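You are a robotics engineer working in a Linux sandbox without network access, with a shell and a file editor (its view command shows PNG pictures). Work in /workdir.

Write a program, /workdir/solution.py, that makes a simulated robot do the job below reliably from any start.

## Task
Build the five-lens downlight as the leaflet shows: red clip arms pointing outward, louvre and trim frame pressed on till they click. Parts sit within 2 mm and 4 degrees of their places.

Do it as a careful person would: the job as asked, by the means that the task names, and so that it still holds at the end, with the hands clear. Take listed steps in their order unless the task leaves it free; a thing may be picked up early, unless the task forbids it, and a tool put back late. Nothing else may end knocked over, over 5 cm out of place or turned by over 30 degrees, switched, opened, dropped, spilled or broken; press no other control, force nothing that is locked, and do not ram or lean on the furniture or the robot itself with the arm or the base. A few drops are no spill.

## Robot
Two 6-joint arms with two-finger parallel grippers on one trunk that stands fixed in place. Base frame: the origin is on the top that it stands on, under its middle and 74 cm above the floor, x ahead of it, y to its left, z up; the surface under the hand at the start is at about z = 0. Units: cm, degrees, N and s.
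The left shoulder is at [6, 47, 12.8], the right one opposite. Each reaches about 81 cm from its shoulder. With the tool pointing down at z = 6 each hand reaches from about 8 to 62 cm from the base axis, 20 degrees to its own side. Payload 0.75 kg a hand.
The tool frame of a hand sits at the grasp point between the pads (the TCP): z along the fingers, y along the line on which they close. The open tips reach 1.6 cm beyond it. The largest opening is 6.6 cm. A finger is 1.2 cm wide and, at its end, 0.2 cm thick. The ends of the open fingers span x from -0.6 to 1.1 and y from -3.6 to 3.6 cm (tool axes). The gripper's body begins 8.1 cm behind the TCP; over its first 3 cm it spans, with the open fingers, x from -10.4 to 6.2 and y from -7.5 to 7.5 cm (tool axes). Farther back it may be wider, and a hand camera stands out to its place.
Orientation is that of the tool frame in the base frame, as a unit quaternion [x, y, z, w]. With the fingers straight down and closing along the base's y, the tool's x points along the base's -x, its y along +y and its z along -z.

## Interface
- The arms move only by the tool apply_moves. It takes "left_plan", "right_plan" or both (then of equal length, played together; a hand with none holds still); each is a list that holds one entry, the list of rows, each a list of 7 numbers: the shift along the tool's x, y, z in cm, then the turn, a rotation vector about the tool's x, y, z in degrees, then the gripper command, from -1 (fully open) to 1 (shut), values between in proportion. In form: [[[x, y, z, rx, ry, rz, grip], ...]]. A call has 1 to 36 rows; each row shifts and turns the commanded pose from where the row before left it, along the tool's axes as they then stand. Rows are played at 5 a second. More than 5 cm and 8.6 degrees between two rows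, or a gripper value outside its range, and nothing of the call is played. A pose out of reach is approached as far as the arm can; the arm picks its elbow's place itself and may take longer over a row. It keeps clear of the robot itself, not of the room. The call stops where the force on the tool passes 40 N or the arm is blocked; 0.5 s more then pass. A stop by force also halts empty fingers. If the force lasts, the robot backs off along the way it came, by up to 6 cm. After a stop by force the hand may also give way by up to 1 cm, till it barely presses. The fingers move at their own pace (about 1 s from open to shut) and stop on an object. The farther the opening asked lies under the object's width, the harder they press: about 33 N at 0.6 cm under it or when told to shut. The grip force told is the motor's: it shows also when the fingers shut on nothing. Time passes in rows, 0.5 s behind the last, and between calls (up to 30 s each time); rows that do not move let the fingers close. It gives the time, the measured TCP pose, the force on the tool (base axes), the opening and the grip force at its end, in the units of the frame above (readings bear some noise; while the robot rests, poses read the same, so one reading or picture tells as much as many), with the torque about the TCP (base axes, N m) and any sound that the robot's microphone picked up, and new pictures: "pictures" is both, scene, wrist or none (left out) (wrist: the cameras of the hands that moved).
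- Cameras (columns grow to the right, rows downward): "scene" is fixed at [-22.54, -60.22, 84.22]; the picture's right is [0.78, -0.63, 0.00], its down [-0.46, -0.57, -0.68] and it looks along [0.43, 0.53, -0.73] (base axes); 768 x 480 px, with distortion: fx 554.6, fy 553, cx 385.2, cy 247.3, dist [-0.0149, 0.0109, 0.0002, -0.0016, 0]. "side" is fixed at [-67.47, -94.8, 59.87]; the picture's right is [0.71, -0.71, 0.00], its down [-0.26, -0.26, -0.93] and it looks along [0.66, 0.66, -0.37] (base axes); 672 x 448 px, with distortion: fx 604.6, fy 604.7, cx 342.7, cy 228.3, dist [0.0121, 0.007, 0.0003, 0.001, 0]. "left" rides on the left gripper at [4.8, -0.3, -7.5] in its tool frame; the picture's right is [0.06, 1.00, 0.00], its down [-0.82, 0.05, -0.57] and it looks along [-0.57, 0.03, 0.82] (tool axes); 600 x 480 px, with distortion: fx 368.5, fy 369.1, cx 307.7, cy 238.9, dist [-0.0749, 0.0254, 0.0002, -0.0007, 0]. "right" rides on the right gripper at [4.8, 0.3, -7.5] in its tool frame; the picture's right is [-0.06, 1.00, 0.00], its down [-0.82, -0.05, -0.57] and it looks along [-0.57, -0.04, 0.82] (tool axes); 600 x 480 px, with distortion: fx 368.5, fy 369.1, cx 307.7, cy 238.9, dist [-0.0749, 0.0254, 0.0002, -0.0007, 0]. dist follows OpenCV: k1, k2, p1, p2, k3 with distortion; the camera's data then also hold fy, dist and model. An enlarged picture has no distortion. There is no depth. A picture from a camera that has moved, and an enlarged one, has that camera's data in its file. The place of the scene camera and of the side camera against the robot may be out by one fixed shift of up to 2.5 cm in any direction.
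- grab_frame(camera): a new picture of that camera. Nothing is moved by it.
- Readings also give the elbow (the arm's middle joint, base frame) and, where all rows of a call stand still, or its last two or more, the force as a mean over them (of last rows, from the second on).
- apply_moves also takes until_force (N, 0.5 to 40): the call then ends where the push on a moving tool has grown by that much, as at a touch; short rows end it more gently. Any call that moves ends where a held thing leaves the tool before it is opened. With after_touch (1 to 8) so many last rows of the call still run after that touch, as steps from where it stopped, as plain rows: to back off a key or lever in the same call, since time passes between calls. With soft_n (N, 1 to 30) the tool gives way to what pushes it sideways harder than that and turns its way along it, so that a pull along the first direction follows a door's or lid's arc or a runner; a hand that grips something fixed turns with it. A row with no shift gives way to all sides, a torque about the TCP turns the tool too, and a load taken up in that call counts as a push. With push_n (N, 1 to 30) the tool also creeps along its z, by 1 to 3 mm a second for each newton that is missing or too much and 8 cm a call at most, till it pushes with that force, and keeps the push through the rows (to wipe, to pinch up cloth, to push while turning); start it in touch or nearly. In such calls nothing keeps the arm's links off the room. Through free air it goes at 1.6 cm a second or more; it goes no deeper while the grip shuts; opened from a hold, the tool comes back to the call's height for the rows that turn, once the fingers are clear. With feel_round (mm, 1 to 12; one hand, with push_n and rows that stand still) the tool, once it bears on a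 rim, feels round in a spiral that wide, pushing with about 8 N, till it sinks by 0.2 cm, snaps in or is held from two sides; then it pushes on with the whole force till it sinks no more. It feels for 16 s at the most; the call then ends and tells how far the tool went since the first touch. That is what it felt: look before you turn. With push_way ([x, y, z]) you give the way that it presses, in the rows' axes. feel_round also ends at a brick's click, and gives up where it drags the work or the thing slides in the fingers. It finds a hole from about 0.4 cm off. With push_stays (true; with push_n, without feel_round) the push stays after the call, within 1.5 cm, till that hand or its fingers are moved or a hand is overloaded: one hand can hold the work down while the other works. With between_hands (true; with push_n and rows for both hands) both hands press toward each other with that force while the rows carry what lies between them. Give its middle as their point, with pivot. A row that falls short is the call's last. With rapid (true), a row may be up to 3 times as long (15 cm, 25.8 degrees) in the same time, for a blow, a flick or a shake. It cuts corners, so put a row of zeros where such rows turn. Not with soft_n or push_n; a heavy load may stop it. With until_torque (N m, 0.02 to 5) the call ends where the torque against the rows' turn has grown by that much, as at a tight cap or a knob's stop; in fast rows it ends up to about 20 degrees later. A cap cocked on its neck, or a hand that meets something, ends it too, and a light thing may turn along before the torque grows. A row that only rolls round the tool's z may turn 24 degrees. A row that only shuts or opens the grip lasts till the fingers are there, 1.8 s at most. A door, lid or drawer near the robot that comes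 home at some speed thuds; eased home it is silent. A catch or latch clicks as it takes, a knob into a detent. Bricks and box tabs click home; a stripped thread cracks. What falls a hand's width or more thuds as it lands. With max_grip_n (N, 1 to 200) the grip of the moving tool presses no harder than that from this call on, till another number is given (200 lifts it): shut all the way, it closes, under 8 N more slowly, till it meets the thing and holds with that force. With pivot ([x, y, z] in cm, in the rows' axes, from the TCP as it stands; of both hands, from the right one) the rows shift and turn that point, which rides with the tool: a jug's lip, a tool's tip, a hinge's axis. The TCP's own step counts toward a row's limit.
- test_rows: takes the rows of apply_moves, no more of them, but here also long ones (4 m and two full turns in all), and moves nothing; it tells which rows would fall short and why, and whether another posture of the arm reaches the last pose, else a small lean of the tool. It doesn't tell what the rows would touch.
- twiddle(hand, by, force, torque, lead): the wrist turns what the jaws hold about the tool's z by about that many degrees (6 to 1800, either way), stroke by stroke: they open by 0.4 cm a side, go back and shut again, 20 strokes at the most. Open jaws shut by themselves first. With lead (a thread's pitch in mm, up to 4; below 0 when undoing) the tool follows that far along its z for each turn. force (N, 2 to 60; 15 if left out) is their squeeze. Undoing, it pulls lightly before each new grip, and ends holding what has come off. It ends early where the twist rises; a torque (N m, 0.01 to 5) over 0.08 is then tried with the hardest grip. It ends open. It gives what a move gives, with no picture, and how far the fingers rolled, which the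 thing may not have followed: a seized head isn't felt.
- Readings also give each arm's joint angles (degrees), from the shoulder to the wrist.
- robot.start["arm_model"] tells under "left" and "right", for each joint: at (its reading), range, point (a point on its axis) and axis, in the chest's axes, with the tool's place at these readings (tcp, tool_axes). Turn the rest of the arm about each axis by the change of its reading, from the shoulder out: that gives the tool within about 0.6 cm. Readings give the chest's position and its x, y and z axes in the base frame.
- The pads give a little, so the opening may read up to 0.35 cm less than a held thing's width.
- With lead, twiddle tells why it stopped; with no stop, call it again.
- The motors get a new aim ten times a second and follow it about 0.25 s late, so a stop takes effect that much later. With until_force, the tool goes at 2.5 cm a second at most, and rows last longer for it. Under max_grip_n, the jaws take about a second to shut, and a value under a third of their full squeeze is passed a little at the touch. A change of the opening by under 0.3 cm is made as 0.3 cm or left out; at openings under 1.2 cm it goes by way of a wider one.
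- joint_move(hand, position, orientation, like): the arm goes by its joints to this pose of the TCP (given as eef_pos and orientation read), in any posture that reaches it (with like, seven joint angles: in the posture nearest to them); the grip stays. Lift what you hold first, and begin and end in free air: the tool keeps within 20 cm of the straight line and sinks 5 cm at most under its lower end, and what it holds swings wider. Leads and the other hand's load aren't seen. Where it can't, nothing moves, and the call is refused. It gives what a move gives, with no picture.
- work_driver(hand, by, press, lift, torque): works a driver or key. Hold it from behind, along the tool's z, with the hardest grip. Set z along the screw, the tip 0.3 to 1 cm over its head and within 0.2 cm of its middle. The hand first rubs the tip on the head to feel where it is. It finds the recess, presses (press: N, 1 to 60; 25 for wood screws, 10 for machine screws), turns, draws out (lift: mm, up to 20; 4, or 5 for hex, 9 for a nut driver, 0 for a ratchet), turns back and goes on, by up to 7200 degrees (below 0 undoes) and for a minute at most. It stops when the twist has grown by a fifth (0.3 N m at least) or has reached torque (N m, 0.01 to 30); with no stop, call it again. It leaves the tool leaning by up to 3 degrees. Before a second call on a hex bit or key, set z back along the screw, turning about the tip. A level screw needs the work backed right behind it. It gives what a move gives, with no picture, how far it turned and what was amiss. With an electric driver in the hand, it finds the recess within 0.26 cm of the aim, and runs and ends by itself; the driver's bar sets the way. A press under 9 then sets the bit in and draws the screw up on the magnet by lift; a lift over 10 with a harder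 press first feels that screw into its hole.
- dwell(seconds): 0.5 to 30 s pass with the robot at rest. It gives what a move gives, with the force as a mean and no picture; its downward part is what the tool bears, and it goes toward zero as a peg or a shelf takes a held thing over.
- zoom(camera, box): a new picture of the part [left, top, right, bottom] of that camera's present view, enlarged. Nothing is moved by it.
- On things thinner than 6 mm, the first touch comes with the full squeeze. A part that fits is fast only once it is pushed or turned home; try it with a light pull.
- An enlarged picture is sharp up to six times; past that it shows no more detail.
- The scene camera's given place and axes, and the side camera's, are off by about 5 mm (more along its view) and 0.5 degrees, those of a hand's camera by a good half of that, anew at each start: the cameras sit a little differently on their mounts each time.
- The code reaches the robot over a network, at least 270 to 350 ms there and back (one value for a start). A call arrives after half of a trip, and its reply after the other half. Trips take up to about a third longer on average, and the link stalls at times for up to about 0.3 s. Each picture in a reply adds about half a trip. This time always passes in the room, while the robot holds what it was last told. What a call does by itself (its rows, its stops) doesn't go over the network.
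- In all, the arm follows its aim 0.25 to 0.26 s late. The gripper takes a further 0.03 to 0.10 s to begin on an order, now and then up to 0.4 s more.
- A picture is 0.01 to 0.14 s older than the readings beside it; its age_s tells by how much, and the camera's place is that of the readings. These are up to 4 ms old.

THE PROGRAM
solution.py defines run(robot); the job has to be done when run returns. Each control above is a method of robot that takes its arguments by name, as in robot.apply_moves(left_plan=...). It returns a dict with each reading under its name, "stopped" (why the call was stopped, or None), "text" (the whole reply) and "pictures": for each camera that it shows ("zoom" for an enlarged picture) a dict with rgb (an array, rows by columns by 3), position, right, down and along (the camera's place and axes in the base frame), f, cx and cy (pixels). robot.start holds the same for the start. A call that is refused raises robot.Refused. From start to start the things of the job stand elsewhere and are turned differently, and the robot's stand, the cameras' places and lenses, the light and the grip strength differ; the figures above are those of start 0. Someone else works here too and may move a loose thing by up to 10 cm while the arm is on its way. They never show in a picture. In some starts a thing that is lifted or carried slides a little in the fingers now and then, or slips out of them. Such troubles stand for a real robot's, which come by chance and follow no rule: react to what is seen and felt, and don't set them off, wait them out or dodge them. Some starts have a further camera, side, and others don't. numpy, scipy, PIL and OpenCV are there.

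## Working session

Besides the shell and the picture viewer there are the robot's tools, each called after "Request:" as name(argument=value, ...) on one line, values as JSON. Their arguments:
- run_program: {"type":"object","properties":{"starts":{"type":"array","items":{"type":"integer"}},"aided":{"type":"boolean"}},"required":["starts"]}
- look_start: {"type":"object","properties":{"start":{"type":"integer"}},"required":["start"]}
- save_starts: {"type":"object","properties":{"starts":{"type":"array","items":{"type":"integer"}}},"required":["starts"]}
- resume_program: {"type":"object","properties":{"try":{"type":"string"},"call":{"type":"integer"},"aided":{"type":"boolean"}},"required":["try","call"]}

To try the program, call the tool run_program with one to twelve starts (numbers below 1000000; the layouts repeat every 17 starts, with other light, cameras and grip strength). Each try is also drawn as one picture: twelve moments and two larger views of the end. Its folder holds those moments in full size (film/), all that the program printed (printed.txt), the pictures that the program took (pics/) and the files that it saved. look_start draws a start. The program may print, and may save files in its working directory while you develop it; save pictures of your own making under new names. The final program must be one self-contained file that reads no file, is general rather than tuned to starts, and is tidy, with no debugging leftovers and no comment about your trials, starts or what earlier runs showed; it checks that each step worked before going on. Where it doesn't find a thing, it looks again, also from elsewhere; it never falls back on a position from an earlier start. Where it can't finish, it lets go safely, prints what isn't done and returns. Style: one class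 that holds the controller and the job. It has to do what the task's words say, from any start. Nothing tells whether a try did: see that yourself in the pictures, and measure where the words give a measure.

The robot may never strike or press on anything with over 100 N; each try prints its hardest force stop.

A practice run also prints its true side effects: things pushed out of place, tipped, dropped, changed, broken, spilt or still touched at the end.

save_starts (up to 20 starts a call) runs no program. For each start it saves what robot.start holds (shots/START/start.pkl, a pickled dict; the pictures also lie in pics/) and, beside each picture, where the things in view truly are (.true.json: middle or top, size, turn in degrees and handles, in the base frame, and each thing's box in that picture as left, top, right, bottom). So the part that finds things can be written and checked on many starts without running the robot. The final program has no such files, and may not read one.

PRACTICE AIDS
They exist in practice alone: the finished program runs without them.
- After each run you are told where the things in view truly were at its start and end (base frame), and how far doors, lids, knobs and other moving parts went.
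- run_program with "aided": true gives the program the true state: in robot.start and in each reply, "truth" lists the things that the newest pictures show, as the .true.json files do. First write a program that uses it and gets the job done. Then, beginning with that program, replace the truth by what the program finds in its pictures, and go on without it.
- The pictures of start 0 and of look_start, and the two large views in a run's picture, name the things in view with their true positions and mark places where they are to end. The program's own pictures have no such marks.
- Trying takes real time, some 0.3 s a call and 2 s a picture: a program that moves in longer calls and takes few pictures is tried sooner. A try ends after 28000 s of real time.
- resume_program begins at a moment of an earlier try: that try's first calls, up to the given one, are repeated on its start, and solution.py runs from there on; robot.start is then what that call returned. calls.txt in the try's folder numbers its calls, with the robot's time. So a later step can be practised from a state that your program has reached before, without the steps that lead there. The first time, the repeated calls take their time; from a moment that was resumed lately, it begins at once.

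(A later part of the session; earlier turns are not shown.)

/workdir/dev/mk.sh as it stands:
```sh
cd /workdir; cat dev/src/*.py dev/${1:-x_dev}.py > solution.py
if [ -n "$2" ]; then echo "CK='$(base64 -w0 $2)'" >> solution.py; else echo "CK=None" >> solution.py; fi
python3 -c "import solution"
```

```bash
cd /workdir && cat dev/src/h_job.py
```

```text
    # ---- handling parts

    def choose_grasp(self, hand, thing, extra):
        """The best grasp, given an extra cost for each.  The thing's pose is turned to suit it."""
        poses = thing.pose @ symmetries(thing.kind)
        choices = grasps(thing.kind)[0]
        swing = np.abs(posture(hand, poses[:, None] @ choices) - self.joints(hand)).max(-1)
        cost = self.pick_costs(hand, thing) + extra + np.nan_to_num(swing) / 60
        if cost.min() == np.inf:
            raise Setback(f"the {thing.kind} cannot be gripped as planned")
        row, column = np.unravel_index(cost.argmin(), cost.shape)
        thing.pose = poses[row]
        return choices[column]

    def balk(self, hand, pose, penalty):
        """Make grasps like this one less attractive from now on."""
        self.balked.append((hand, posture(hand, pose), penalty))

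    def approach(self, hand, thing, extra):
        """Bring the open hand above a thing, look at it, and return the grasp for it."""
        self.make_way_for(hand)
        self.opening[hand] = min(WIDTH[thing.kind] + PLAY, FULL_GAP)
        thing.seen_by = None
        for _ in range(8):
            grasp = self.choose_grasp(hand, thing, extra)
            line = thing.pose @ grasp @ np.array([shift(z=z) for z in np.linspace(APPROACH, -0.6, 6)])
            if thing.seen_by and norm(between(self.pose(hand), line[0]) / [1, 1, 1, 5, 5, 5]) < 3.5:
                postures = posture(hand, line)
                if np.isfinite(postures).all() and self.passable(hand, postures):
                    return grasp
                self.balk(hand, thing.pose @ grasp, 60)
            elif self.travel(hand, line[0]):
                if thing not in self.take_stock(hand):
                    self.lose(thing)
                    view = self.view(hand, self.state["pictures"][hand])
                    self.note(thing.kind, self.track(view, thing, 30), thing)
                thing.seen_by = hand
            else:
                self.balk(hand, thing.pose @ grasp, 30)
        raise Setback(f"there is no way to the {thing.kind}")

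    def pick(self, hand, thing, extra=0.0):
        """Pick a thing up, steering the fingers round it by the hand's camera."""
        kind, grasp = thing.kind, self.approach(hand, thing, extra)
        self.log("grasp", seen_from(np.eye(4), grasp))
        self.balk(hand, thing.pose @ grasp, 8)  # taken back once the grasp holds
        for height in (3.0, 0.7):
            self.reach(hand, thing.pose @ grasp @ shift(z=height), 0.12)
            self.note(kind, self.track(self.look(hand), thing), thing)
        self.settle(hand, thing.pose @ grasp @ shift(z=0.35), 0.06, 4)
        if self.lower(hand, thing.pose @ grasp) > 0.45:
            raise Setback(f"the fingers are blocked beside the {kind}")
        self.set_opening(hand, WIDTH[kind] - 1.0)
        thing.in_hand, self.held[hand] = inv(self.pose(hand)) @ thing.pose, thing
        excess = self.gap(hand) - WIDTH[kind] + 0.1
        if excess < 0.2:
            thing.in_hand = squared(kind, thing.in_hand)
        if not -0.4 < excess < 0.4 + 2 * abs(grasp[2, 1]):
            self.let_go(hand)
            raise Setback(f"the fingers missed the {kind}")
        self.glide(hand, shift(z=5) @ self.pose(hand), 1.0)
        self.check_hold(hand, self.grab(hand))
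        self.balked.pop()

    def lose(self, thing):
        """Strike a thing off the list, and remember where to look for it first."""
        self.last_seen = [thing.pose[:2, 3]]
        thing.seen_by = None
        if thing in self.things:
            self.things.remove(thing)

    def let_go(self, hand):
        """Open the fingers a little and lift them clear."""
        part, self.held[hand] = self.held[hand], None
        self.note(part.kind, self.pose(hand) @ part.in_hand, part)
        self.set_opening(hand, max(WIDTH[part.kind], self.gap(hand)) + 0.9)
        self.glide(hand, shift(z=2.5) @ self.pose(hand), 0.6, rest=0)
        self.glide(hand, shift(z=4.5) @ self.pose(hand))

    def lower(self, hand, goal, slack=0.0):
        """Step down to goal, keeping within slack of the line, or until something bears the
        hand.  Returns the height that is left."""
        owed, free_aim = 0.0, self.aim[hand]
        while owed < 0.6:
            error = between(self.pose(hand), goal)
            height = -error[2]
            if height < 0.06 + slack / 2:
                return height
            error[2] = -min(height + 0.03, 0.3)
            error[[0, 1, 3, 4]] -= np.clip(error[[0, 1, 3, 4]], -np.repeat([slack, 0.4], 2), np.repeat([slack, 0.4], 2))
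            if not self.nudge(hand, error * np.r_[[owed < 0.2] * 2, 1, [owed < 0.2] * 3]):
                raise Setback("the arm was stopped")
            sunk = height - (self.pose(hand) - goal)[2, 3]
            owed = max(owed - error[2] - 1.3 * sunk, 0.0)
            if sunk > 0.08:
                free_aim = self.aim[hand]
        self.play(hand, [free_aim])
        return (self.pose(hand) - goal)[2, 3]

    def press(self, hand, most, sink):
        """Push straight down, harder and harder up to most newtons, until it clicks or the hand
        has sunk by sink."""
        start, nominal, top = self.aim[hand], self.joints(hand), self.pose(hand)
        give = -np.degrees(np.degrees(jacobian(hand, nominal)[2]) / 100 / STIFFNESS)  # per newton
        trim, clicks = np.zeros(6), self.clicks
        for force in range(4, most + 1, 2):
            if not self.play(hand, [start + give * force + trim]):
                return
            self.log("press", force, between(top, self.pose(hand)), self.state[f"{hand}_wrist_force"])
            if self.clicks > clicks or (top - self.pose(hand))[2, 3] > sink:
                break
            drift = ((self.pose(hand) - top) @ inv(WRIST_TO_PINCH))[:2, 3]
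            trim += posture(hand, shift(*-drift) @ top) - nominal
        self.play(hand, np.linspace(self.aim[hand], start, 4)[1:])

    def press_home(self, part):
        """Press with both fingertips on the rim of a part that lies on its seat."""
        top = symmetries(part.kind) @ shift(z=shape_of(part.kind).high[2])
        touches = (top[:, None] @ turn(Y, [0, 6, -6, 12, -12])).reshape(-1, 4, 4)
        costs = np.array([self.pose_costs(hand, part.pose @ touches, self.assembly()) for hand in HANDS])
        row, column = np.unravel_index(costs.argmin(), costs.shape)
        hand, touch, clicks = HANDS[row], touches[column], self.clicks
        self.see_body(hand)
        self.opening[hand] = PRESSED[part.kind]
        if not self.travel(hand, part.pose @ touch @ shift(z=6)):
            raise Setback(f"there is no way to the {part.kind}")
        for height in (3.0, 0.6):
            self.note("body", self.track(self.look(hand), self.body, 21))
            self.reach(hand, part.pose @ touch @ shift(z=height), 0.1)
        self.lower(hand, shift(z=-0.5) @ part.pose @ touch)
        self.press(hand, 36, 0.5)
        self.glide(hand, shift(z=5) @ self.pose(hand), 1.0)
        part.fast = self.clicks > clicks
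        self.inspect(hand, [part])
        if not part.fast:
            raise Setback(f"the {part.kind} did not click")

    def set_down(self, hand, pose):
        """Stand the held part on the table at pose."""
        part = self.held[hand]
        if not self.travel(hand, shift(z=7) @ pose @ inv(part.in_hand)):
            raise Setback(f"there is no way to set the {part.kind} down")
        self.take_stock(hand)
        self.check_hold(hand, self.state["pictures"][hand])
        if self.clearance(placed_balls(pose, part_balls(part.kind)), floor=-9) < 0.3:
            raise Setback("something is in the way")
        goal = pose @ inv(part.in_hand)
        self.reach(hand, shift(z=1.2) @ goal, 0.3)
        self.lower(hand, shift(z=-1.5) @ goal)
        self.let_go(hand)
        part.seen_by = None

    def over_seat(self, hand, seat, aside=0.0, height=0.0):
        """The hand's pose when its part is that far beside and above a seat."""
        return self.body.pose @ seat @ shift(0, aside, height) @ inv(self.held[hand].in_hand)

    def line_up(self, hand, seat):
        """Find the body exactly, and bring the held part over a seat.  The part hides its seat,
        so the body is seen from both sides, which also cancels errors in the hand's heading."""
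        aside = sidestep(self.held[hand].kind)
        if not self.travel(hand, self.over_seat(hand, seat, aside, HOVER + 3.5)):
            raise Setback("there is no way to the body")
        fits = []
        for y in (None, aside, -aside):
            if y:
                self.reach(hand, self.over_seat(hand, seat, y, HOVER), 0.3)
            picture = self.grab(hand)
            self.check_hold(hand, picture)
            self.body.seen_by = None
            fits.append(self.track(self.view(hand, picture), self.body, spread=(1.0, 2.0)))
            self.note("body", fits[-1]).seen_by = hand
        self.log("two sides", seen_from(fits[1], fits[2]))
        self.note("body", moved(fits[1], between(fits[1], fits[2]) / 2))
        self.reach(hand, self.over_seat(hand, seat, height=HOVER), 0.2)

    def place(self, hand, seat):
        """Put the held part into a seat, given in the body's frame, and let go of it."""
        part, kind, clicks = self.held[hand], self.held[hand].kind, self.clicks
        self.line_up(hand, seat)
        for _ in range(3):
            self.reach(hand, self.over_seat(hand, seat, height=ENTRY[kind] + 0.5), 0.05, 0.8)
            if not self.check_hold(hand, self.grab(hand)):
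                break
        self.log("entry", between(self.pose(hand), self.over_seat(hand, seat)))
        if kind == "lens":  # it is let go before the fingertips touch the carrier and jolt the others
            tips = carry(seat @ inv(part.in_hand), finger_corners(0, 1, 0, 0))[:, 2].min()
            self.lower(hand, self.over_seat(hand, seat, height=max(CARRIER_TOP + 0.1 - tips, 0.1)), 0.12)
        else:
            self.lower(hand, self.over_seat(hand, seat, height=-0.15))
        self.check_hold(hand, self.grab(hand))
        error = seen_from(self.body.pose @ seat, self.pose(hand) @ part.in_hand)
        self.log("lowered", error)
        if error[2] + 0.12 * abs(error[4]) * (kind not in SMALL) > ENTRY[kind] - 0.15:
            self.glide(hand, shift(z=4) @ self.pose(hand), 0.8)
            raise Setback(f"the {kind} did not go in")
        if kind in PRESSED and self.clicks == clicks:
            self.press(hand, 28, 0.25)
        self.let_go(hand)
        part.fast = kind in PRESSED and self.clicks > clicks
        self.set_seat(part, seat)

    # ---- checking

    def set_seat(self, part, seat):
        """Record that a part is in a seat, or with None, that it is not."""
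        part.seat = seat
        self.product = assembled([thing for thing in self.things if thing.seat is not None])
        self.note("body", self.body.pose)

    def side_view(self, hand, steep=20, anew=False):
        """A view of the body from the side; with anew, from somewhere else than last time."""
        target = standing(*self.body.pose[:2, 3], heading_of(self.body.pose), 3.0)
        if not self.face(hand, target, 20, steep, across=True, anew=anew):
            raise Setback("there is no way to look at the body")
        return self.look(hand)

    def see_body(self, hand):
        """Find the body with a hand's camera."""
        for _ in range(3):
            if not self.search(["body"], self.last_seen):
                break
            body, view = self.body, self.side_view(hand)
            try:
                self.note("body", self.track(view, body, 15 if body.seen_by == hand else 45))
                body.seen_by = hand
                return
            except Setback:
                if body not in self.take_stock(hand):
                    self.lose(body)
        raise Setback("the body cannot be seen")

    def judge(self, view, part):
        """How much a view speaks for a part being in its seat (above 0) or against it, and
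        the pose that the part has otherwise, if it is seen at all."""
        shape = shape_of(part.kind)
        rest = assembled([thing for thing in self.things if thing.seat is not None and thing is not part])
        others = [(rest, self.body.pose)]
        found = fit(view, shape, part.pose, others, spread=(0.1, 0.5) if part.kind == "lens" else (0.3, 3.0))
        limits = np.array([0.25, 0.25, 0.45 if part.kind in PRESSED else 0.3, 5, 6, 5])
        error = np.abs(seen_from(part.pose, found.pose) / limits).max()
        score = min(found.support - 0.48, 0.3 * (1 - error))
        self.log("judge", part.kind, round(found.support, 2), round(found.share, 2), seen_from(part.pose, found.pose))
        if part.kind == "lens":
            wedged = locate(view, shape, part.pose @ WEDGED, 3, others, keep=4, reaches=(3, 2, 2), spread=(0.1, 4))
            self.log("   wedged", round(wedged.support, 2))
            score = min(score, found.support - wedged.support + 0.03)
            found = wedged
        return score, found.pose if found.support > 0.48 else None

    def inspect(self, hand, parts):
        """Check that parts sit in their seats, if need be from two sides, and unseat those that don't."""
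        body, scores, poses = self.body, dict.fromkeys(parts, 0.0), {}
        steep = 50 if any(part.kind == "lens" for part in parts) else 20
        for anew in (False, True):
            view, rest = self.side_view(hand, steep, anew), [
                thing for thing in self.things if thing.seat is not None and thing not in parts]
            guesses = variants(view, body.pose, (-2, 0, 2), (-0.03, 0, 0.03))
            seen = locate(view, self.product, guesses, 15 if body.seen_by == hand else 45)
            if seen.support < 0.55:
                seen = max(seen, locate(view, assembled(rest), guesses, 45), key=lambda found: found.support)
            self.log("inspect", round(seen.support, 2))
            if seen.support < 0.45:
                self.see_body(hand)
                continue
            self.note("body", seen.pose).seen_by = hand
            for part in parts:
                score, poses[part] = self.judge(view, part)
                scores[part] += score + part.fast
            parts = [part for part in parts if scores[part] < 0.08 * (not anew)]
            if not parts:
                return
        for part in parts:
            self.set_seat(part, None)
            if poses.get(part) is None:
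                self.lose(part)
            else:
                part.pose = poses[part]
        raise Setback(f"the {parts[0].kind} does not sit right")

    # ---- the job

    def free_seats(self, kind):
        taken = [thing.seat[:3, 3] for thing in self.things if thing.kind == kind and thing.seat is not None]
        return [seat for seat in SEATS[kind] if all(norm(seat[:3, 3] - place) > 1 for place in taken)]

    def to_do(self):
        return [kind for kind in SEATS for _ in self.free_seats(kind)]

    def set_up_body(self):
        """Leave the body where both arms can work on it, or carry it to such a place."""
        if not self.search(["body"], self.last_seen):
            raise Setback("the body was not found")
        body, site = self.body, self.choose_site()
        self.log("site", None if site is None else (site[:2, 3], heading_of(site)))
        if site is None:
            return
        sites = site @ symmetries("body")
        if not self.holder():
            choices = grasps("body")[0]
            extra = {hand: sum(self.pose_costs(hand, shift(z=z) @ sites[:, None] @ choices, self.assembly())
                               for z in (0, 7)).min(0) for hand in HANDS}
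            hand = min(HANDS, key=lambda hand: (self.pick_costs(hand, body) + extra[hand]).min())
            self.pick(hand, body, extra[hand])
        hand = self.holder()
        self.set_down(hand, sites[self.pose_costs(hand, sites @ inv(body.in_hand), self.assembly()).argmin()])
        self.see_body(hand)

    def find(self, kind):
        """Make sure that a loose part of this kind is known, unless it has fallen into its seat."""
        if not self.known(kind) and self.last_seen and self.body in self.things:
            strays = [Thing(kind, self.body.pose @ seat) for seat in self.free_seats(kind)]
            for stray, seat in zip(strays, self.free_seats(kind)):
                self.things.append(stray)
                self.set_seat(stray, seat)
            places = self.last_seen
            with suppress(Setback):
                self.inspect(self.body.seen_by or "left", strays)
            self.last_seen = places
        if self.free_seats(kind) and not self.search([kind, "body"], self.last_seen):
            raise Setback(f"no {kind} was found")

    def fetch(self, kind):
        """Pick up a part of this kind, if possible with a grasp that lets it be fitted."""
        body, options = self.body, []
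        fitting = {hand: np.min([self.direct_costs(hand, kind, body.pose @ seat)
                                 for seat in self.free_seats(kind)], 0) for hand in HANDS}
        if min(costs.min() for costs in fitting.values()) == np.inf:
            self.persist(self.set_up_body)
            raise Setback(f"the seat of the {kind} was out of reach")
        for hand, thing in product(HANDS, self.known(kind)):
            extra = np.minimum(fitting[hand], 40)
            options.append(((self.pick_costs(hand, thing) + extra).min() - (body.seen_by == hand), hand, thing, extra))
        cost, hand, thing, extra = min(options, key=lambda option: option[0])
        self.log("fetch", kind, hand, round(cost, 1), thing.pose[:3, 3])
        if cost == np.inf:
            places = [thing.pose[:2, 3] for thing in self.known(kind)]
            self.search([kind] * (len(places) + 1), places)
            raise Setback(f"the {kind} is out of reach")
        if cost < 39 and body.seen_by != hand:
            self.see_body(hand)
        self.pick(hand, thing, extra)

    def add(self, kind):
        """Fit one part of this kind, by way of the table if it needs a new grasp."""
        for _ in range(4):
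            if not self.holder():
                self.find(kind)
                if not self.free_seats(kind):
                    return
                self.fetch(kind)
            hand, body = self.holder(), self.body
            part, seats = self.held[hand], self.free_seats(kind)
            grasp = inv(part.in_hand)
            self.log("in hand", seen_from(np.eye(4), grasp), self.gap(hand))
            if suits(kind, grasp, spare=1.0) and body.seen_by != hand and min(
                    self.place_costs(hand, kind, body.pose @ seat, grasp[None]).min() for seat in seats) < np.inf:
                self.see_body(hand)
            cost = np.array([self.place_costs(hand, kind, body.pose @ seat, grasp[None])[:, 0] for seat in seats])
            if suits(kind, grasp, spare=1.0) and cost.min() < np.inf:
                cost += np.abs(symmetries(kind, True)[:, 0, 1]) * 3
                number, variant = np.unravel_index(cost.argmin(), cost.shape)
                self.place(hand, seats[number] @ symmetries(kind, True)[variant])
                last = kind in SMALL and not self.free_seats(kind)
                self.inspect(hand, [thing for thing in self.assembly() if thing is part or last and thing.kind in SMALL])
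                return
            self.set_down(hand, self.choose_rest(hand, seats))
        raise Setback(f"no grasp of the {kind} lets it be fitted")

    def next_step(self):
        """Do what comes next in the leaflet's order, given what is done."""
        part = self.holder() and self.held[self.holder()]
        loose = [thing for thing in self.assembly() if thing.kind in PRESSED and not thing.fast]
        if part is self.body:
            self.set_up_body()
        elif loose and not part:
            self.press_home(loose[0])
        else:
            self.add(part.kind if part else self.to_do()[0])

    def undone(self):
        return [thing.kind for thing in self.assembly() if thing.kind in PRESSED and not thing.fast] + self.to_do()

    def recover(self):
        """After a setback, lift the hands clear and forget what they no longer hold."""
        for hand in HANDS:
            part = self.held[hand]
            if part and self.gap(hand) < WIDTH[part.kind] - 0.6:
                self.held[hand] = None
                self.lose(part)
                self.last_seen = [self.pose(hand)[:2, 3]]
            if self.pose(hand)[2, 3] < 9:
                self.glide(hand, shift(z=10 - self.pose(hand)[2, 3]) @ self.pose(hand), 1.0)

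    def persist(self, step, *arguments, tries=7):
        """Carry out a step, and try it again after a setback."""
        for attempt in range(tries):
            try:
                return step(*arguments)
            except Setback as setback:
                print(f"Setback: {setback}.")
                self.recover()
                if attempt == tries - 1:
                    raise

    def put_away(self):
        """Set down whatever is still held, gently, wherever there is room."""
        hand = self.holder()
        if hand:
            self.set_down(hand, self.choose_rest(hand, []))

    def build(self):
        """Do the whole job, and say what is left undone if that proves impossible."""
        with suppress(Setback):
            self.persist(self.survey)
            self.persist(self.search, ["body"] + self.to_do())
            self.persist(self.set_up_body)
            for _ in range(30):
                if self.undone():
                    self.persist(self.next_step)
        with suppress(Setback):
            self.persist(self.put_away, tries=3)
        for hand in HANDS:
            self.park(hand)
        print("Not done: " + ", ".join(self.undone()) if self.undone() else "The downlight is built.")

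    def log(self, *words):
        pass


def run(robot):
    Downlight(robot).build()
```

```bash
cd /workdir && sh dev/mk.sh
```

```text
(no output)
```

Request:
run_program(starts=[18,22,30,21], aided=true)

```text
start 18: the program ran to its end; ended at 828 s after 446 calls; force stops 1, the hardest at 47 N; side effects: lin strip is still touched; picture: runs/025_start18/film.png
truly, at the start (base frame, cm): narrow downlight body middle [38.1, -5.3, 1.4], turned 128.0 degrees; wide led board middle [32.4, 21.2, 1.7], turned -88.0 degrees; lens carrier middle [18.8, -1.6, 0.7], turned -71.0 degrees; cone lens middle [21.3, 19.3, 0.8], turned -7.0 degrees; cone lens middle [27.2, 38.5, 0.8], turned -123.0 degrees; cone lens middle [45.6, 34.4, 0.8], turned 12.0 degrees; cone lens middle [24.8, 25.8, 1.4], turned -139.0 degrees; cone lens middle [28.2, 0.1, 0.8], turned 175.0 degrees; spring clip middle [16.8, 19.9, 0.3], turned 99.0 degrees; spring clip middle [41.8, 12.8, 1.1], turned -175.0 degrees; glare louvre middle [34.1, -24.4, 1.3], turned 179.0 degrees; trim frame middle [35.0, -43.1, 0.6], turned 70.0 degrees; kitting board middle [32.4, 21.2, 1.0], turned -88.0 degrees; leaflet middle [60.5, -5.2, 13.3], turned -90.0 degrees
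truly, at the end (base frame, cm): narrow downlight body middle [36.4, -6.8, 1.4], turned -107.0 degrees; wide led board middle [31.6, 44.6, 20.8], turned 1.0 degrees; lens carrier middle [18.8, -1.6, 0.7], turned -71.0 degrees; cone lens middle [21.9, 19.2, 0.9], turned 0.0 degrees; cone lens middle [27.2, 38.5, 0.8], turned -123.0 degrees; cone lens middle [45.6, 34.4, 0.8], turned 12.0 degrees; cone lens middle [24.8, 25.8, 1.4], turned -139.0 degrees; cone lens middle [28.2, 0.1, 0.8], turned 175.0 degrees; spring clip middle [16.0, 20.0, 0.3], turned 92.0 degrees; spring clip middle [41.8, 12.8, 1.1], turned -175.0 degrees; glare louvre middle [34.1, -24.4, 1.3], turned 179.0 degrees; trim frame middle [35.0, -43.1, 0.6], turned 70.0 degrees; kitting board middle [32.4, 21.2, 1.0], turned -88.0 degrees
Setback: no grasp of the board lets it be fitted.
Setback: no grasp of the board lets it be fitted.
Setback: the fingers are blocked beside the board.
Setback: something is in the way.
Setback: there is no room to set the board down.
Setback: there is no room to set the board down.
Setback: there is no room to set the board down.
Setback: there is no room to set the board down.
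Setback: there is no room to set the board down.
Setback: there is no room to set the board down.
Not done: board, carrier, lens, lens, lens, lens, lens, clip, clip, louvre, trim

start 22: the program ran to its end; ended at 2577 s after 1153 calls; force stops 0; side effects: none; picture: runs/025_start22/film.png
truly, at the start (base frame, cm): narrow downlight body middle [36.3, 4.6, 1.4], turned 92.0 degrees; wide led board middle [26.5, 29.2, 1.7], turned -90.0 degrees; lens carrier middle [20.8, 6.6, 0.7], turned -39.0 degrees; cone lens middle [17.3, 38.6, 0.9], turned -76.0 degrees; cone lens middle [39.3, 40.7, 0.8], turned -8.0 degrees; cone lens middle [19.8, 44.6, 0.8], turned 114.0 degrees; cone lens middle [1.7, 17.4, 0.8], turned -9.0 degrees; cone lens middle [8.1, 10.8, 0.8], turned 147.0 degrees; spring clip middle [42.3, 30.0, 0.3], turned 99.0 degrees; spring clip middle [9.6, 18.1, 0.3], turned -49.0 degrees; glare louvre middle [15.5, -21.0, 1.3], turned -23.0 degrees; trim frame middle [36.7, -31.6, 0.6], turned -75.0 degrees; kitting board middle [26.5, 29.2, 1.0], turned -90.0 degrees
truly, at the end (base frame, cm): narrow downlight body middle [24.7, -6.1, 1.4], turned 46.0 degrees; wide led board middle [24.7, -6.0, 2.0], turned 46.0 degrees; lens carrier middle [24.7, -6.1, 2.7], turned 46.0 degrees; cone lens middle [22.8, -8.0, 3.1], turned 76.0 degrees; cone lens middle [28.5, -2.1, 3.1], turned -107.0 degrees; cone lens middle [24.7, -6.1, 3.1], turned 163.0 degrees; cone lens middle [21.0, -9.9, 3.1], turned 20.0 degrees; cone lens middle [26.5, -4.1, 3.1], turned -179.0 degrees; spring clip middle [31.2, 0.8, 2.0], turned 46.0 degrees; spring clip middle [18.2, -12.9, 2.0], turned -134.0 degrees; glare louvre middle [24.7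, -6.1, 4.1], turned -134.0 degrees; trim frame middle [24.7, -6.1, 5.1], turned -134.0 degrees; kitting board middle [26.5, 29.2, 1.0], turned -90.0 degrees
Setback: there is no way to the lens.
Setback: the lens is not seen in the fingers.
Setback: the lens did not go in.
Setback: the body is not where it was.
The downlight is built.

start 30: the program ran to its end; ended at 194 s after 70 calls; force stops 0; side effects: none; picture: runs/025_start30/film.png
truly, at the start (base frame, cm): narrow downlight body middle [27.2, -10.0, 1.4], turned 91.0 degrees; wide led board middle [29.2, 21.3, 1.7], turned -82.0 degrees; lens carrier middle [36.5, -27.8, 0.7], turned 8.0 degrees; cone lens middle [46.8, 23.5, 0.8], turned 58.0 degrees; cone lens middle [37.5, 5.2, 0.8], turned -29.0 degrees; cone lens middle [23.2, 16.0, 1.4], turned 170.0 degrees; cone lens middle [31.2, 33.5, 0.9], turned -165.0 degrees; cone lens middle [9.1, 2.5, 0.8], turned 5.0 degrees; spring clip middle [29.7, 41.1, 0.3], turned -50.0 degrees; spring clip middle [45.7, 8.3, 0.3], turned 115.0 degrees; glare louvre middle [39.7, -9.0, 1.3], turned 135.0 degrees; trim frame middle [31.5, -37.5, 0.6], turned -168.0 degrees; leaflet middle [60.5, -1.5, 13.3], turned -87.0 degrees; kitting board middle [29.2, 21.3, 1.0], turned -82.0 degrees
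truly, at the end (base frame, cm): narrow downlight body middle [27.2, -10.0, 1.4], turned 91.0 degrees; wide led board middle [19.0, 0.1, 0.2], turned 30.0 degrees; lens carrier middle [36.5, -27.8, 0.7], turned 8.0 degrees; cone lens middle [46.8, 23.5, 0.8], turned 58.0 degrees; cone lens middle [37.5, 5.2, 0.8], turned -29.0 degrees; cone lens middle [23.2, 16.0, 1.4], turned 170.0 degrees; cone lens middle [31.2, 33.6, 0.9], turned -165.0 degrees; cone lens middle [9.1, 2.5, 0.8], turned 5.0 degrees; spring clip middle [29.7, 41.1, 0.3], turned -50.0 degrees; spring clip middle [45.7, 8.3, 0.3], turned 115.0 degrees; glare louvre middle [39.7, -9.0, 1.3], turned 135.0 degrees; trim frame middle [31.5, -37.5, 0.6], turned -168.0 degrees; kitting board middle [29.2, 21.3, 1.0], turned -82.0 degrees
Setback: there is no way to the body.
Setback: there is no way to the body.
Setback: there is no way to the body.
Setback: there is no way to the body.
Setback: there is no way to the body.
Setback: there is no way to the body.
Setback: there is no way to the body.
Not done: board, carrier, lens, lens, lens, lens, lens, clip, clip, louvre, trim

start 21: the program ran to its end; ended at 1980 s after 839 calls; force stops 0; side effects: none; picture: runs/025_start21/film.png
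truly, at the start (base frame, cm): narrow downlight body middle [17.0, -4.3, 1.4], turned -173.0 degrees; wide led board middle [26.5, 24.2, 1.7], turned -90.0 degrees; lens carrier middle [35.9, -5.8, 0.7], turned 176.0 degrees; cone lens middle [20.7, 40.4, 0.8], turned 122.0 degrees; cone lens middle [41.4, 17.1, 0.8], turned 102.0 degrees; cone lens middle [31.3, 3.7, 0.8], turned -165.0 degrees; cone lens middle [45.2, 33.5, 0.8], turned 57.0 degrees; cone lens middle [10.4, 31.8, 0.8], turned -32.0 degrees; spring clip middle [41.2, 27.9, 0.3], turned -135.0 degrees; spring clip middle [22.2, 10.7, 0.3], turned 29.0 degrees; glare louvre middle [3.1, -22.8, 1.3], turned 103.0 degrees; trim frame middle [34.2, -31.7, 0.6], turned -23.0 degrees; kitting board middle [26.5, 24.2, 1.0], turned -90.0 degrees
truly, at the end (base frame, cm): narrow downlight body middle [25.1, -3.1, 1.4], turned 90.0 degrees; wide led board middle [25.1, -3.0, 2.0], turned -90.0 degrees; lens carrier middle [25.0, -3.0, 2.7], turned 89.0 degrees; cone lens middle [25.1, -5.7, 3.1], turned -172.0 degrees; cone lens middle [25.1, 2.3, 3.1], turned -25.0 degrees; cone lens middle [25.1, -0.3, 3.1], turned 105.0 degrees; cone lens middle [25.1, -3.1, 3.1], turned -137.0 degrees; cone lens middle [25.0, -8.5, 3.1], turned 117.0 degrees; spring clip middle [25.0, -12.5, 2.0], turned -90.0 degrees; spring clip middle [25.1, 6.4, 2.0], turned 90.0 degrees; glare louvre middle [25.1, -3.1, 4.1], turned 90.0 degrees; trim frame middle [25.1, -3.1, 5.1], turned -90.0 degrees; kitting board middle [26.5, 24.2, 1.0], turned -90.0 degrees
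Setback: the lens is not where it was.
Setback: the lens is not where it was.
Setback: the louvre is not where it was.
The downlight is built.
```

```bash
cd /workdir; grep -v "press" runs/025_start18/log.txt | cut -c1-170 | head -90; echo ------; cut -c1-170 runs/025_start30/log.txt | head -60
```

```text
40 135s site (array([37., -6.]), np.float64(75.0))
46 151s grasp [0.   0.   0.55 0.   0.   0.  ]
52 165s   track body 0.82 [-0.1   0.06 -0.22 -0.09  0.86  0.28]
59 174s   track body 0.77 [-0.02 -0.04 -0.01 -0.1  -0.06 -0.03]
67 185s   hold 0.48 0.69 [ 0.    0.04 -0.    1.12  0.1  -0.48]
70 198s   hold 0.68 0.68 [-0.   -0.    0.    0.01  0.02  0.02]
85 224s   track body 0.82 [ 0.02 -0.07 -0.03 -0.21 -0.77  0.18]
85 224s == add board
85 224s fetch board left 43.0 [31.69 21.97  1.26]
91 235s grasp [ 0.   0.  -0.5  0.   0.   0. ]
93 244s   track board 0.88 [ 0.06 -0.15 -0.09  0.1  -0.13  0.07]
101 254s   track board 0.84 [-0.05 -0.03 -0.04  0.07  0.15  0.01]
110 267s   hold 0.62 0.8 [-0.01  0.02  0.01 -0.35  0.05  0.43]
110 267s in hand [ 0.18 -0.01 -0.69  0.35 -0.56 -0.43] 2.49
113 272s   hold 0.78 0.78 [ 0.   -0.   -0.   -0.   -0.01  0.  ]
123 288s fetch board left 52.0 [18.85 14.93  0.64]
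126 291s   track board 0.92 [-0.04  0.29 -0.57 -0.04 -0.32  2.86]
127 291s grasp [ 0.    0.   -0.02  0.    0.    0.  ]
132 304s   track board 0.87 [ 0.04 -0.13 -0.03 -0.28 -0.12  0.23]
134 307s   track board 0.85 [ 0.01 -0.02 -0.02 -0.06 -0.02 -0.05]
142 318s   hold 0.73 0.79 [-0.    0.02  0.01  0.32  0.21  0.18]
142 318s in hand [ 0.18 -0.02 -0.04 -0.32 -0.82 -0.17] 2.49
145 327s   hold 0.81 0.81 [ 0.   -0.   -0.   -0.   -0.01  0.01]
154 342s fetch board left 51.7 [18.93 15.05  0.06]
158 345s grasp [ 0.    0.   -0.02  0.    0.    0.  ]
161 357s   track board 0.87 [ 0.    0.06 -0.06  0.16  0.06 -0.08]
164 361s   track board 0.87 [ 0.01  0.01 -0.02  0.39  0.28  0.07]
171 371s   hold 0.79 0.83 [-0.01  0.02  0.    0.42 -0.06  0.19]
171 371s in hand [-0.03 -0.02 -0.05 -0.42  0.27 -0.19] 2.49
174 380s   hold 0.78 0.78 [ 0.    0.   -0.    0.   -0.01  0.  ]
185 397s fetch board left 51.8 [18.94 15.31  0.05]
189 401s grasp [ 0.    0.   -0.02  0.    0.    0.  ]
192 411s   track board 0.88 [ 0.01 -0.07 -0.04  0.03 -0.29  0.05]
194 414s   track board 0.87 [ 0.06 -0.03 -0.01 -0.13 -0.07 -0.01]
202 425s   hold 0.76 0.8 [ 0.02  0.02  0.02 -0.19  0.14  0.16]
202 425s in hand [ 0.11 -0.02 -0.04  0.18 -0.44 -0.17] 2.49
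205 429s   hold 0.8 0.8 [ 0.    0.    0.    0.    0.   -0.01]
215 447s SETBACK no grasp of the board lets it be fitted
216 449s == add board
216 449s fetch board left 51.9 [19.   14.84  0.46]
220 452s grasp [ 0.    0.   -0.02  0.    0.    0.  ]
223 461s   track board 0.89 [-0.01 -0.08 -0.04 -0.25 -0.11  0.14]
227 466s   track board 0.87 [-0.   -0.03 -0.04  0.36  0.23  0.02]
235 477s   hold 0.79 0.79 [-0.    0.02  0.    0.    0.01  0.03]
235 477s in hand [-0.07 -0.02 -0.04 -0.   -0.43 -0.03] 2.49
238 486s   hold 0.82 0.82 [-0.    0.    0.    0.   -0.01  0.03]
246 500s fetch board left 47.4 [18.89 15.19  0.12]
249 503s   track board 0.95 [-0.12 -0.2   0.04 -0.05 -0.39 -0.09]
253 514s grasp [ 0.    0.   -0.02  0.    0.    0.  ]
257 526s   track board 0.89 [ 0.06  0.06 -0.14  0.21  0.24  0.05]
261 531s   track board 0.87 [0.02 0.05 0.02 0.05 0.13 0.01]
268 541s   hold 0.77 0.81 [-0.01  0.02  0.03  0.36 -0.09  0.03]
268 541s in hand [-0.26 -0.02 -0.06 -0.36  0.71 -0.03] 2.49
271 545s   hold 0.83 0.83 [-0.    0.   -0.    0.    0.    0.01]
273 550s REPLY stopped in row 2 (left hand): the force on the tool passed its limit at 47 N (the readings are from after the stop); the commanded pose is now the measured
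281 562s fetch board left 40.1 [16.1  17.8   1.41]
286 566s grasp [ 0.   0.  -0.5  0.   0.   0. ]
289 576s   track board 0.9 [ 0.02  0.08 -0.04 -0.02 -0.    0.08]
293 582s   track board 0.88 [ 0.02  0.01 -0.03  0.19  0.29 -0.13]
301 593s   hold 0.73 0.83 [-0.02  0.02 -0.01  0.28  0.19  0.27]
301 593s in hand [-0.18 -0.02 -0.78 -0.28  0.07 -0.27] 2.49
304 596s   hold 0.82 0.82 [-0.   -0.   -0.    0.    0.    0.01]
312 610s fetch board left 40.0 [15.91 17.87  1.42]
316 614s grasp [-0.1   0.   -0.49  0.   10.    0.  ]
320 625s   track board 0.91 [ 0.05  0.09 -0.02 -0.62 -0.05  0.02]
327 634s   track board 0.9 [ 0.03 -0.01 -0.04  0.34  0.06 -0.09]
335 645s   hold 0.67 0.86 [-0.06  0.02  0.    1.27  0.08 -0.27]
335 645s in hand [-0.34 -0.03 -0.63 -1.29 10.52  0.15] 2.49
338 652s   hold 0.85 0.85 [ 0.    0.   -0.    0.   -0.    0.03]
352 674s SETBACK no grasp of the board lets it be fitted
353 676s == add board
353 676s fetch board right 5.0 [15.92 15.23  0.85]
361 693s   track board 0.94 [ 0.    0.08  0.02  0.13  0.13 -0.03]
362 693s grasp [ -5.77   0.    -0.01   0.   -20.     0.  ]
367 702s   track board 0.92 [-0.01  0.07 -0.05  0.24  0.03  0.18]
371 707s   track board 0.88 [ 0.03 -0.   -0.02 -0.19 -0.15 -0.08]
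380 718s SETBACK the fingers are blocked beside the board
381 721s == add board
381 721s fetch board left 53.3 [15.32 15.91  0.05]
387 731s grasp [-2.5   0.   -0.02  0.    0.    0.  ]
394 744s   track board 0.9 [-0.06 -0.04 -0.07  0.3   0.04  0.15]
400 752s   track board 0.86 [-0.01  0.01 -0.02 -0.23  0.19  0.1 ]
409 764s   hold 0.75 0.81 [-0.02  0.02  0.01 -0.13  0.15  0.08]
409 764s in hand [-2.42 -0.02 -0.06  0.13 -0.38 -0.08] 2.49
412 768s   hold 0.81 0.81 [ 0.    0.   -0.   -0.   -0.    0.01]
423 786s fetch board left 52.7 [15.93 15.2   0.04]
427 789s grasp [ 0.    0.   -0.02  0.    0.    0.  ]
430 800s   track board 0.9 [-0.04 -0.07 -0.02 -0.33 -0.1   0.17]
432 803s   track board 0.86 [-0.04 -0.04 -0.03 -0.37  0.05  0.04]
440 814s   hold 0.78 0.82 [ 0.    0.02 -0.01 -0.3   0.39  0.03]
------
34 120s site None
34 120s == add board
34 120s fetch board left 10.5 [29.14 21.28  1.81]
37 136s   track body 0.76 [-0.09  0.13 -0.23  0.17  0.86 -0.33]
41 141s grasp [  0.1    0.    -0.49   0.   -10.     0.  ]
43 148s   track board 0.87 [-0.01 -0.04 -0.04  0.73  0.11 -0.02]
48 155s   track board 0.86 [-0.04 -0.01 -0.05  0.07  0.19 -0.06]
56 166s   hold 0.78 0.82 [ 0.03 -0.01 -0.   -0.42  0.13 -0.1 ]
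56 166s in hand [  0.28   0.02  -0.56   0.43 -11.18   0.06] 2.49
56 166s SETBACK there is no way to the body
57 168s == add board
57 168s in hand [  0.28   0.02  -0.56   0.43 -11.18   0.06] 2.49
57 168s SETBACK there is no way to the body
57 168s == add board
57 168s in hand [  0.28   0.02  -0.56   0.43 -11.18   0.06] 2.49
57 168s SETBACK there is no way to the body
57 168s == add board
57 168s in hand [  0.28   0.02  -0.56   0.43 -11.18   0.06] 2.49
57 168s SETBACK there is no way to the body
57 168s == add board
57 168s in hand [  0.28   0.02  -0.56   0.43 -11.18   0.06] 2.49
57 168s SETBACK there is no way to the body
57 168s == add board
57 168s in hand [  0.28   0.02  -0.56   0.43 -11.18   0.06] 2.49
57 168s SETBACK there is no way to the body
57 168s == add board
57 168s in hand [  0.28   0.02  -0.56   0.43 -11.18   0.06] 2.49
57 168s SETBACK there is no way to the body
60 175s   hold 0.84 0.84 [ 0.  0.  0. -0. -0.  0.]
70 194s cpu 91
```

View /workdir/runs/025_start30/film.png

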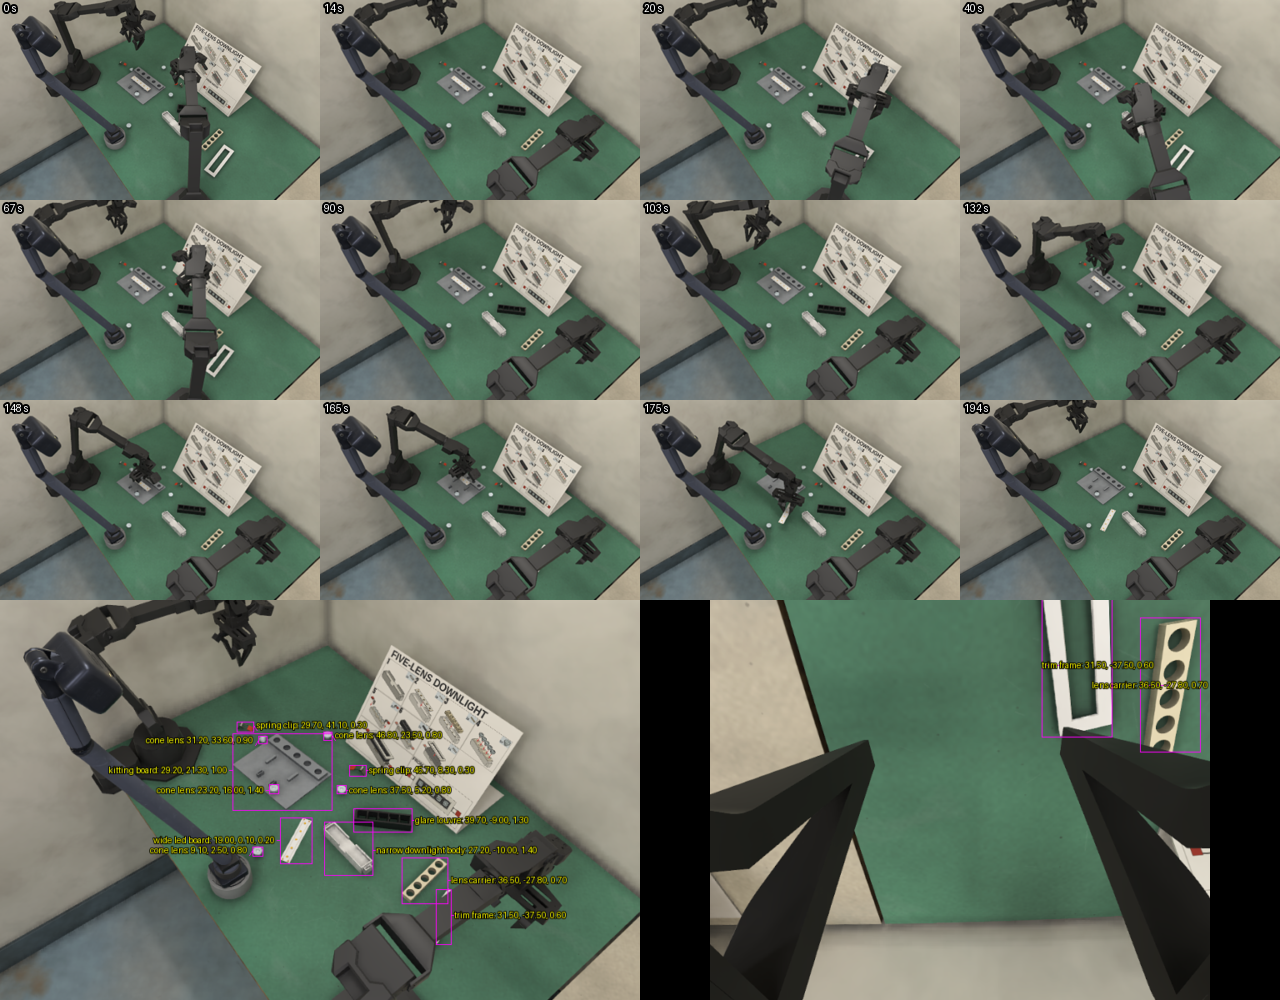

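```bash
cd /workdir && for r in 18 21 22 30; do tail -1 runs/025_start$r/log.txt; ls runs/025_start$r/pics | grep -c png; done; grep -v "track\|  hold\|two sides\|press\|entry\|in hand" runs/025_start22/log.txt | cut -c1-130
```

```text
446 828s cpu 221
77
839 1980s cpu 717
175
1153 2576s cpu 904
225
70 194s cpu 91
20
34 117s site (array([25., -6.]), np.float64(45.0))
38 135s grasp [0.   0.   0.55 0.   0.   0.  ]
68 193s == add board
68 193s fetch board left 9.1 [26.51 29.98  1.22]
72 199s grasp [  0.1    0.    -0.49   0.   -10.     0.  ]
110 258s lowered [ 0.04 -0.05  0.67 -0.23 -0.14 -0.05]
116 270s inspect 0.8
116 270s judge board 0.89 1.0 [ 0.02  0.02  0.02  0.36 -0.07 -0.04]
116 270s == add carrier
116 270s fetch carrier right 2.9 [20.67  6.46 -0.18]
125 288s grasp [-0.09  0.    0.29  0.   10.    0.  ]
170 367s lowered [-0.01  0.01  0.01 -0.46  0.5   0.41]
176 379s inspect 0.73
176 379s judge carrier 0.81 1.0 [-0.01 -0.02 -0.02 -0.85  0.66  0.24]
176 379s == add lens
176 379s fetch lens left 0.6 [39.53 40.42  0.11]
185 402s grasp [0.   0.   0.79 0.   0.   0.  ]
216 464s fetch lens right 0.1 [24.97  3.02  0.02]
225 485s grasp [0.   0.   0.79 0.   0.   0.  ]
255 543s fetch lens right -0.9 [34.   -5.99 -0.03]
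259 548s grasp [0.   0.   0.79 0.   0.   0.  ]
299 614s lowered [-0.27 -0.08  0.41 -0.42  1.46  0.09]
305 625s inspect 0.8
305 625s judge lens 0.86 1.0 [-0.01 -0.01  0.    0.05  0.01  0.  ]
305 625s    wedged 0.29
305 625s == add lens
305 625s fetch lens left 4.6 [18.86 45.75 -0.05]
328 708s SETBACK there is no way to the lens
329 716s == add lens
329 716s fetch lens left 6.4 [ 7.54 11.09  0.05]
333 722s grasp [  0.26   0.     0.86   0.   -30.     0.  ]
365 773s lowered [-0.17 -0.38  0.38 -0.67  0.51 -0.37]
371 785s inspect 0.71
371 785s judge lens 0.8 1.0 [ 0.02 -0.03 -0.04 -0.01  0.01  0.  ]
371 785s    wedged 0.32
371 785s == add lens
371 785s fetch lens left 7.9 [19.68 44.35 -0.27]
375 795s grasp [  0.26   0.     0.86   0.   -30.     0.  ]
409 857s lowered [-0.11 -0.27  0.44 -1.05  0.61 -0.17]
415 869s inspect 0.82
415 869s judge lens 0.72 1.0 [ 0.02 -0.02 -0.03 -0.   -0.01 -0.  ]
415 869s    wedged 0.29
415 869s == add lens
441 942s fetch lens left 101.8 [17.74 38.54  0.34]
445 959s grasp [  0.41   0.21   1.07  21.75 -59.09  12.56]
479 1034s fetch lens left 5.8 [28.85  5.13  0.19]
486 1056s grasp [  0.18   0.     0.82   0.   -20.     0.  ]
521 1124s lowered [-0.15 -0.29  0.54 -0.65  0.5  -0.09]
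527 1138s inspect 0.8
527 1138s judge lens 0.77 1.0 [ 0.03 -0.03 -0.   -0.03 -0.02 -0.  ]
527 1138s    wedged 0.39
527 1138s == add lens
530 1147s inspect 0.73
530 1147s judge lens 0.24 1.0 [ 0.03  0.05  0.09 -0.06  0.04  0.  ]
530 1147s    wedged 0.19
533 1158s inspect 0.69
533 1158s judge lens 0.25 1.0 [ 0.17 -0.1  -0.02  0.04  0.1   0.  ]
533 1158s    wedged 0.33
542 1194s fetch lens left 46.3 [ 1.92 17.26 -0.13]
546 1206s grasp [-0.33  0.    0.91  0.   40.    0.  ]
559 1228s SETBACK the lens is not seen in the fingers
560 1231s == add lens
573 1266s fetch lens right 0.2 [24.9   2.94  0.08]
588 1316s grasp [0.   0.   0.79 0.   0.   0.  ]
619 1382s fetch lens right -0.6 [33.92 -6.17 -0.16]
623 1387s grasp [0.   0.   0.79 0.   0.   0.  ]
650 1447s fetch lens right -0.6 [33.9  -6.08 -0.24]
654 1451s grasp [0.   0.   0.79 0.   0.   0.  ]
700 1528s lowered [ 0.34  0.02  0.94  0.23 -0.56 -0.08]
701 1531s SETBACK the lens did not go in
702 1533s == add lens
715 1568s fetch lens right -0.7 [33.99 -6.08 -0.16]
719 1572s grasp [0.   0.   0.79 0.   0.   0.  ]
758 1645s lowered [-0.45 -0.12  0.56 -0.42  0.71  0.13]
764 1656s inspect 0.72
764 1656s judge lens 0.78 1.0 [ 0.03 -0.   -0.01  0.01 -0.01 -0.  ]
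764 1656s    wedged 0.27
764 1656s judge lens 0.83 1.0 [-0.01  0.    0.   -0.01 -0.02  0.  ]
764 1656s    wedged 0.32
764 1656s judge lens 0.8 1.0 [ 0.02 -0.03 -0.04 -0.01  0.02  0.  ]
764 1656s    wedged 0.27
764 1656s judge lens 0.81 1.0 [ 0.02 -0.   -0.   -0.04 -0.03  0.  ]
764 1656s    wedged 0.38
764 1656s judge lens 0.81 1.0 [ 0.01 -0.01  0.01  0.06  0.07  0.  ]
764 1656s    wedged 0.42
764 1656s == add clip
764 1656s fetch clip left 2.6 [42.61 28.7   1.08]
773 1679s grasp [ 0.12  0.   -0.45  0.    0.    0.  ]
830 1787s lowered [0.1  0.18 0.18 1.42 4.96 0.65]
836 1803s inspect 0.66
836 1803s judge clip 0.66 1.0 [ 0.09 -0.07 -0.07 -0.44  3.58 -0.07]
836 1803s == add clip
839 1814s inspect 0.59
839 1814s judge clip 0.07 1.0 [ 0.06 -0.08  0.01  0.04 -0.01  0.62]
842 1823s inspect 0.7
842 1823s judge clip 0.43 0.09 [-0.08 -0.1  -0.06 -0.07 -0.05  0.2 ]
851 1858s fetch clip left 43.0 [ 8.87 18.9   1.53]
855 1866s grasp [  0.12   0.    -0.45   0.     0.   180.  ]
882 1914s fetch clip right 3.4 [27.87  9.18  1.49]
891 1934s grasp [ 0.12  0.   -0.45  0.    0.    0.  ]
918 2006s fetch clip right 2.2 [33.91 -5.92  1.46]
922 2010s grasp [ 0.12  0.   -0.45  0.    0.    0.  ]
984 2138s lowered [ 0.02  0.06  0.31 -0.01  3.96  0.14]
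990 2151s inspect 0.63
990 2151s judge lens 0.78 1.0 [-0.01 -0.   -0.   -0.   -0.01 -0.  ]
990 2151s    wedged 0.26
990 2151s judge clip 0.62 1.0 [ 0.01 -0.01  0.02  0.13  2.89 -1.4 ]
990 2151s judge lens 0.84 1.0 [ 0.01 -0.    0.01 -0.03  0.01  0.  ]
990 2151s    wedged 0.28
990 2151s judge lens 0.85 1.0 [-0.01 -0.03 -0.03  0.06 -0.01  0.  ]
990 2151s    wedged 0.29
990 2151s judge lens 0.8 1.0 [ 0.02  0.02 -0.02 -0.11  0.01 -0.  ]
990 2151s    wedged 0.44
990 2151s judge lens 0.82 1.0 [-0.05 -0.02  0.02  0.09  0.05  0.  ]
990 2151s    wedged 0.27
990 2151s judge clip 0.63 1.0 [ 0.01  0.06  0.09 -0.01  2.59  0.93]
990 2151s == add louvre
990 2151s fetch louvre right -0.9 [ 15.02 -20.3   -0.16]
994 2167s grasp [0.  0.  0.9 0.  0.  0. ]
1017 2216s SETBACK the body is not where it was
1018 2221s == add louvre
1046 2272s lowered [-0.01  0.02  0.27 -0.27 -0.19  0.18]
1056 2291s REPLY None ['heard: snap']
1063 2306s inspect 0.79
1063 2306s judge louvre 0.85 1.0 [ 0.   -0.01  0.   -0.36  0.05 -0.06]
1063 2306s == add trim
1063 2306s fetch trim right 0.0 [ 37.1  -31.78   0.13]
1067 2325s grasp [0.   0.   0.26 0.   0.   0.  ]
1105 2431s lowered [ 0.03  0.02  0.13  0.1   0.51 -0.03]
1120 2455s inspect 0.48
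1120 2455s judge trim 0.6 0.98 [ 0.1   0.   -0.03 -0.29  1.67 -0.28]
1146 2539s REPLY None ['heard: snap']
1151 2550s inspect 0.53
1151 2550s judge trim 0.56 0.98 [ 0.01 -0.    0.01 -0.08  0.15 -0.06]
1153 2576s cpu 904
```

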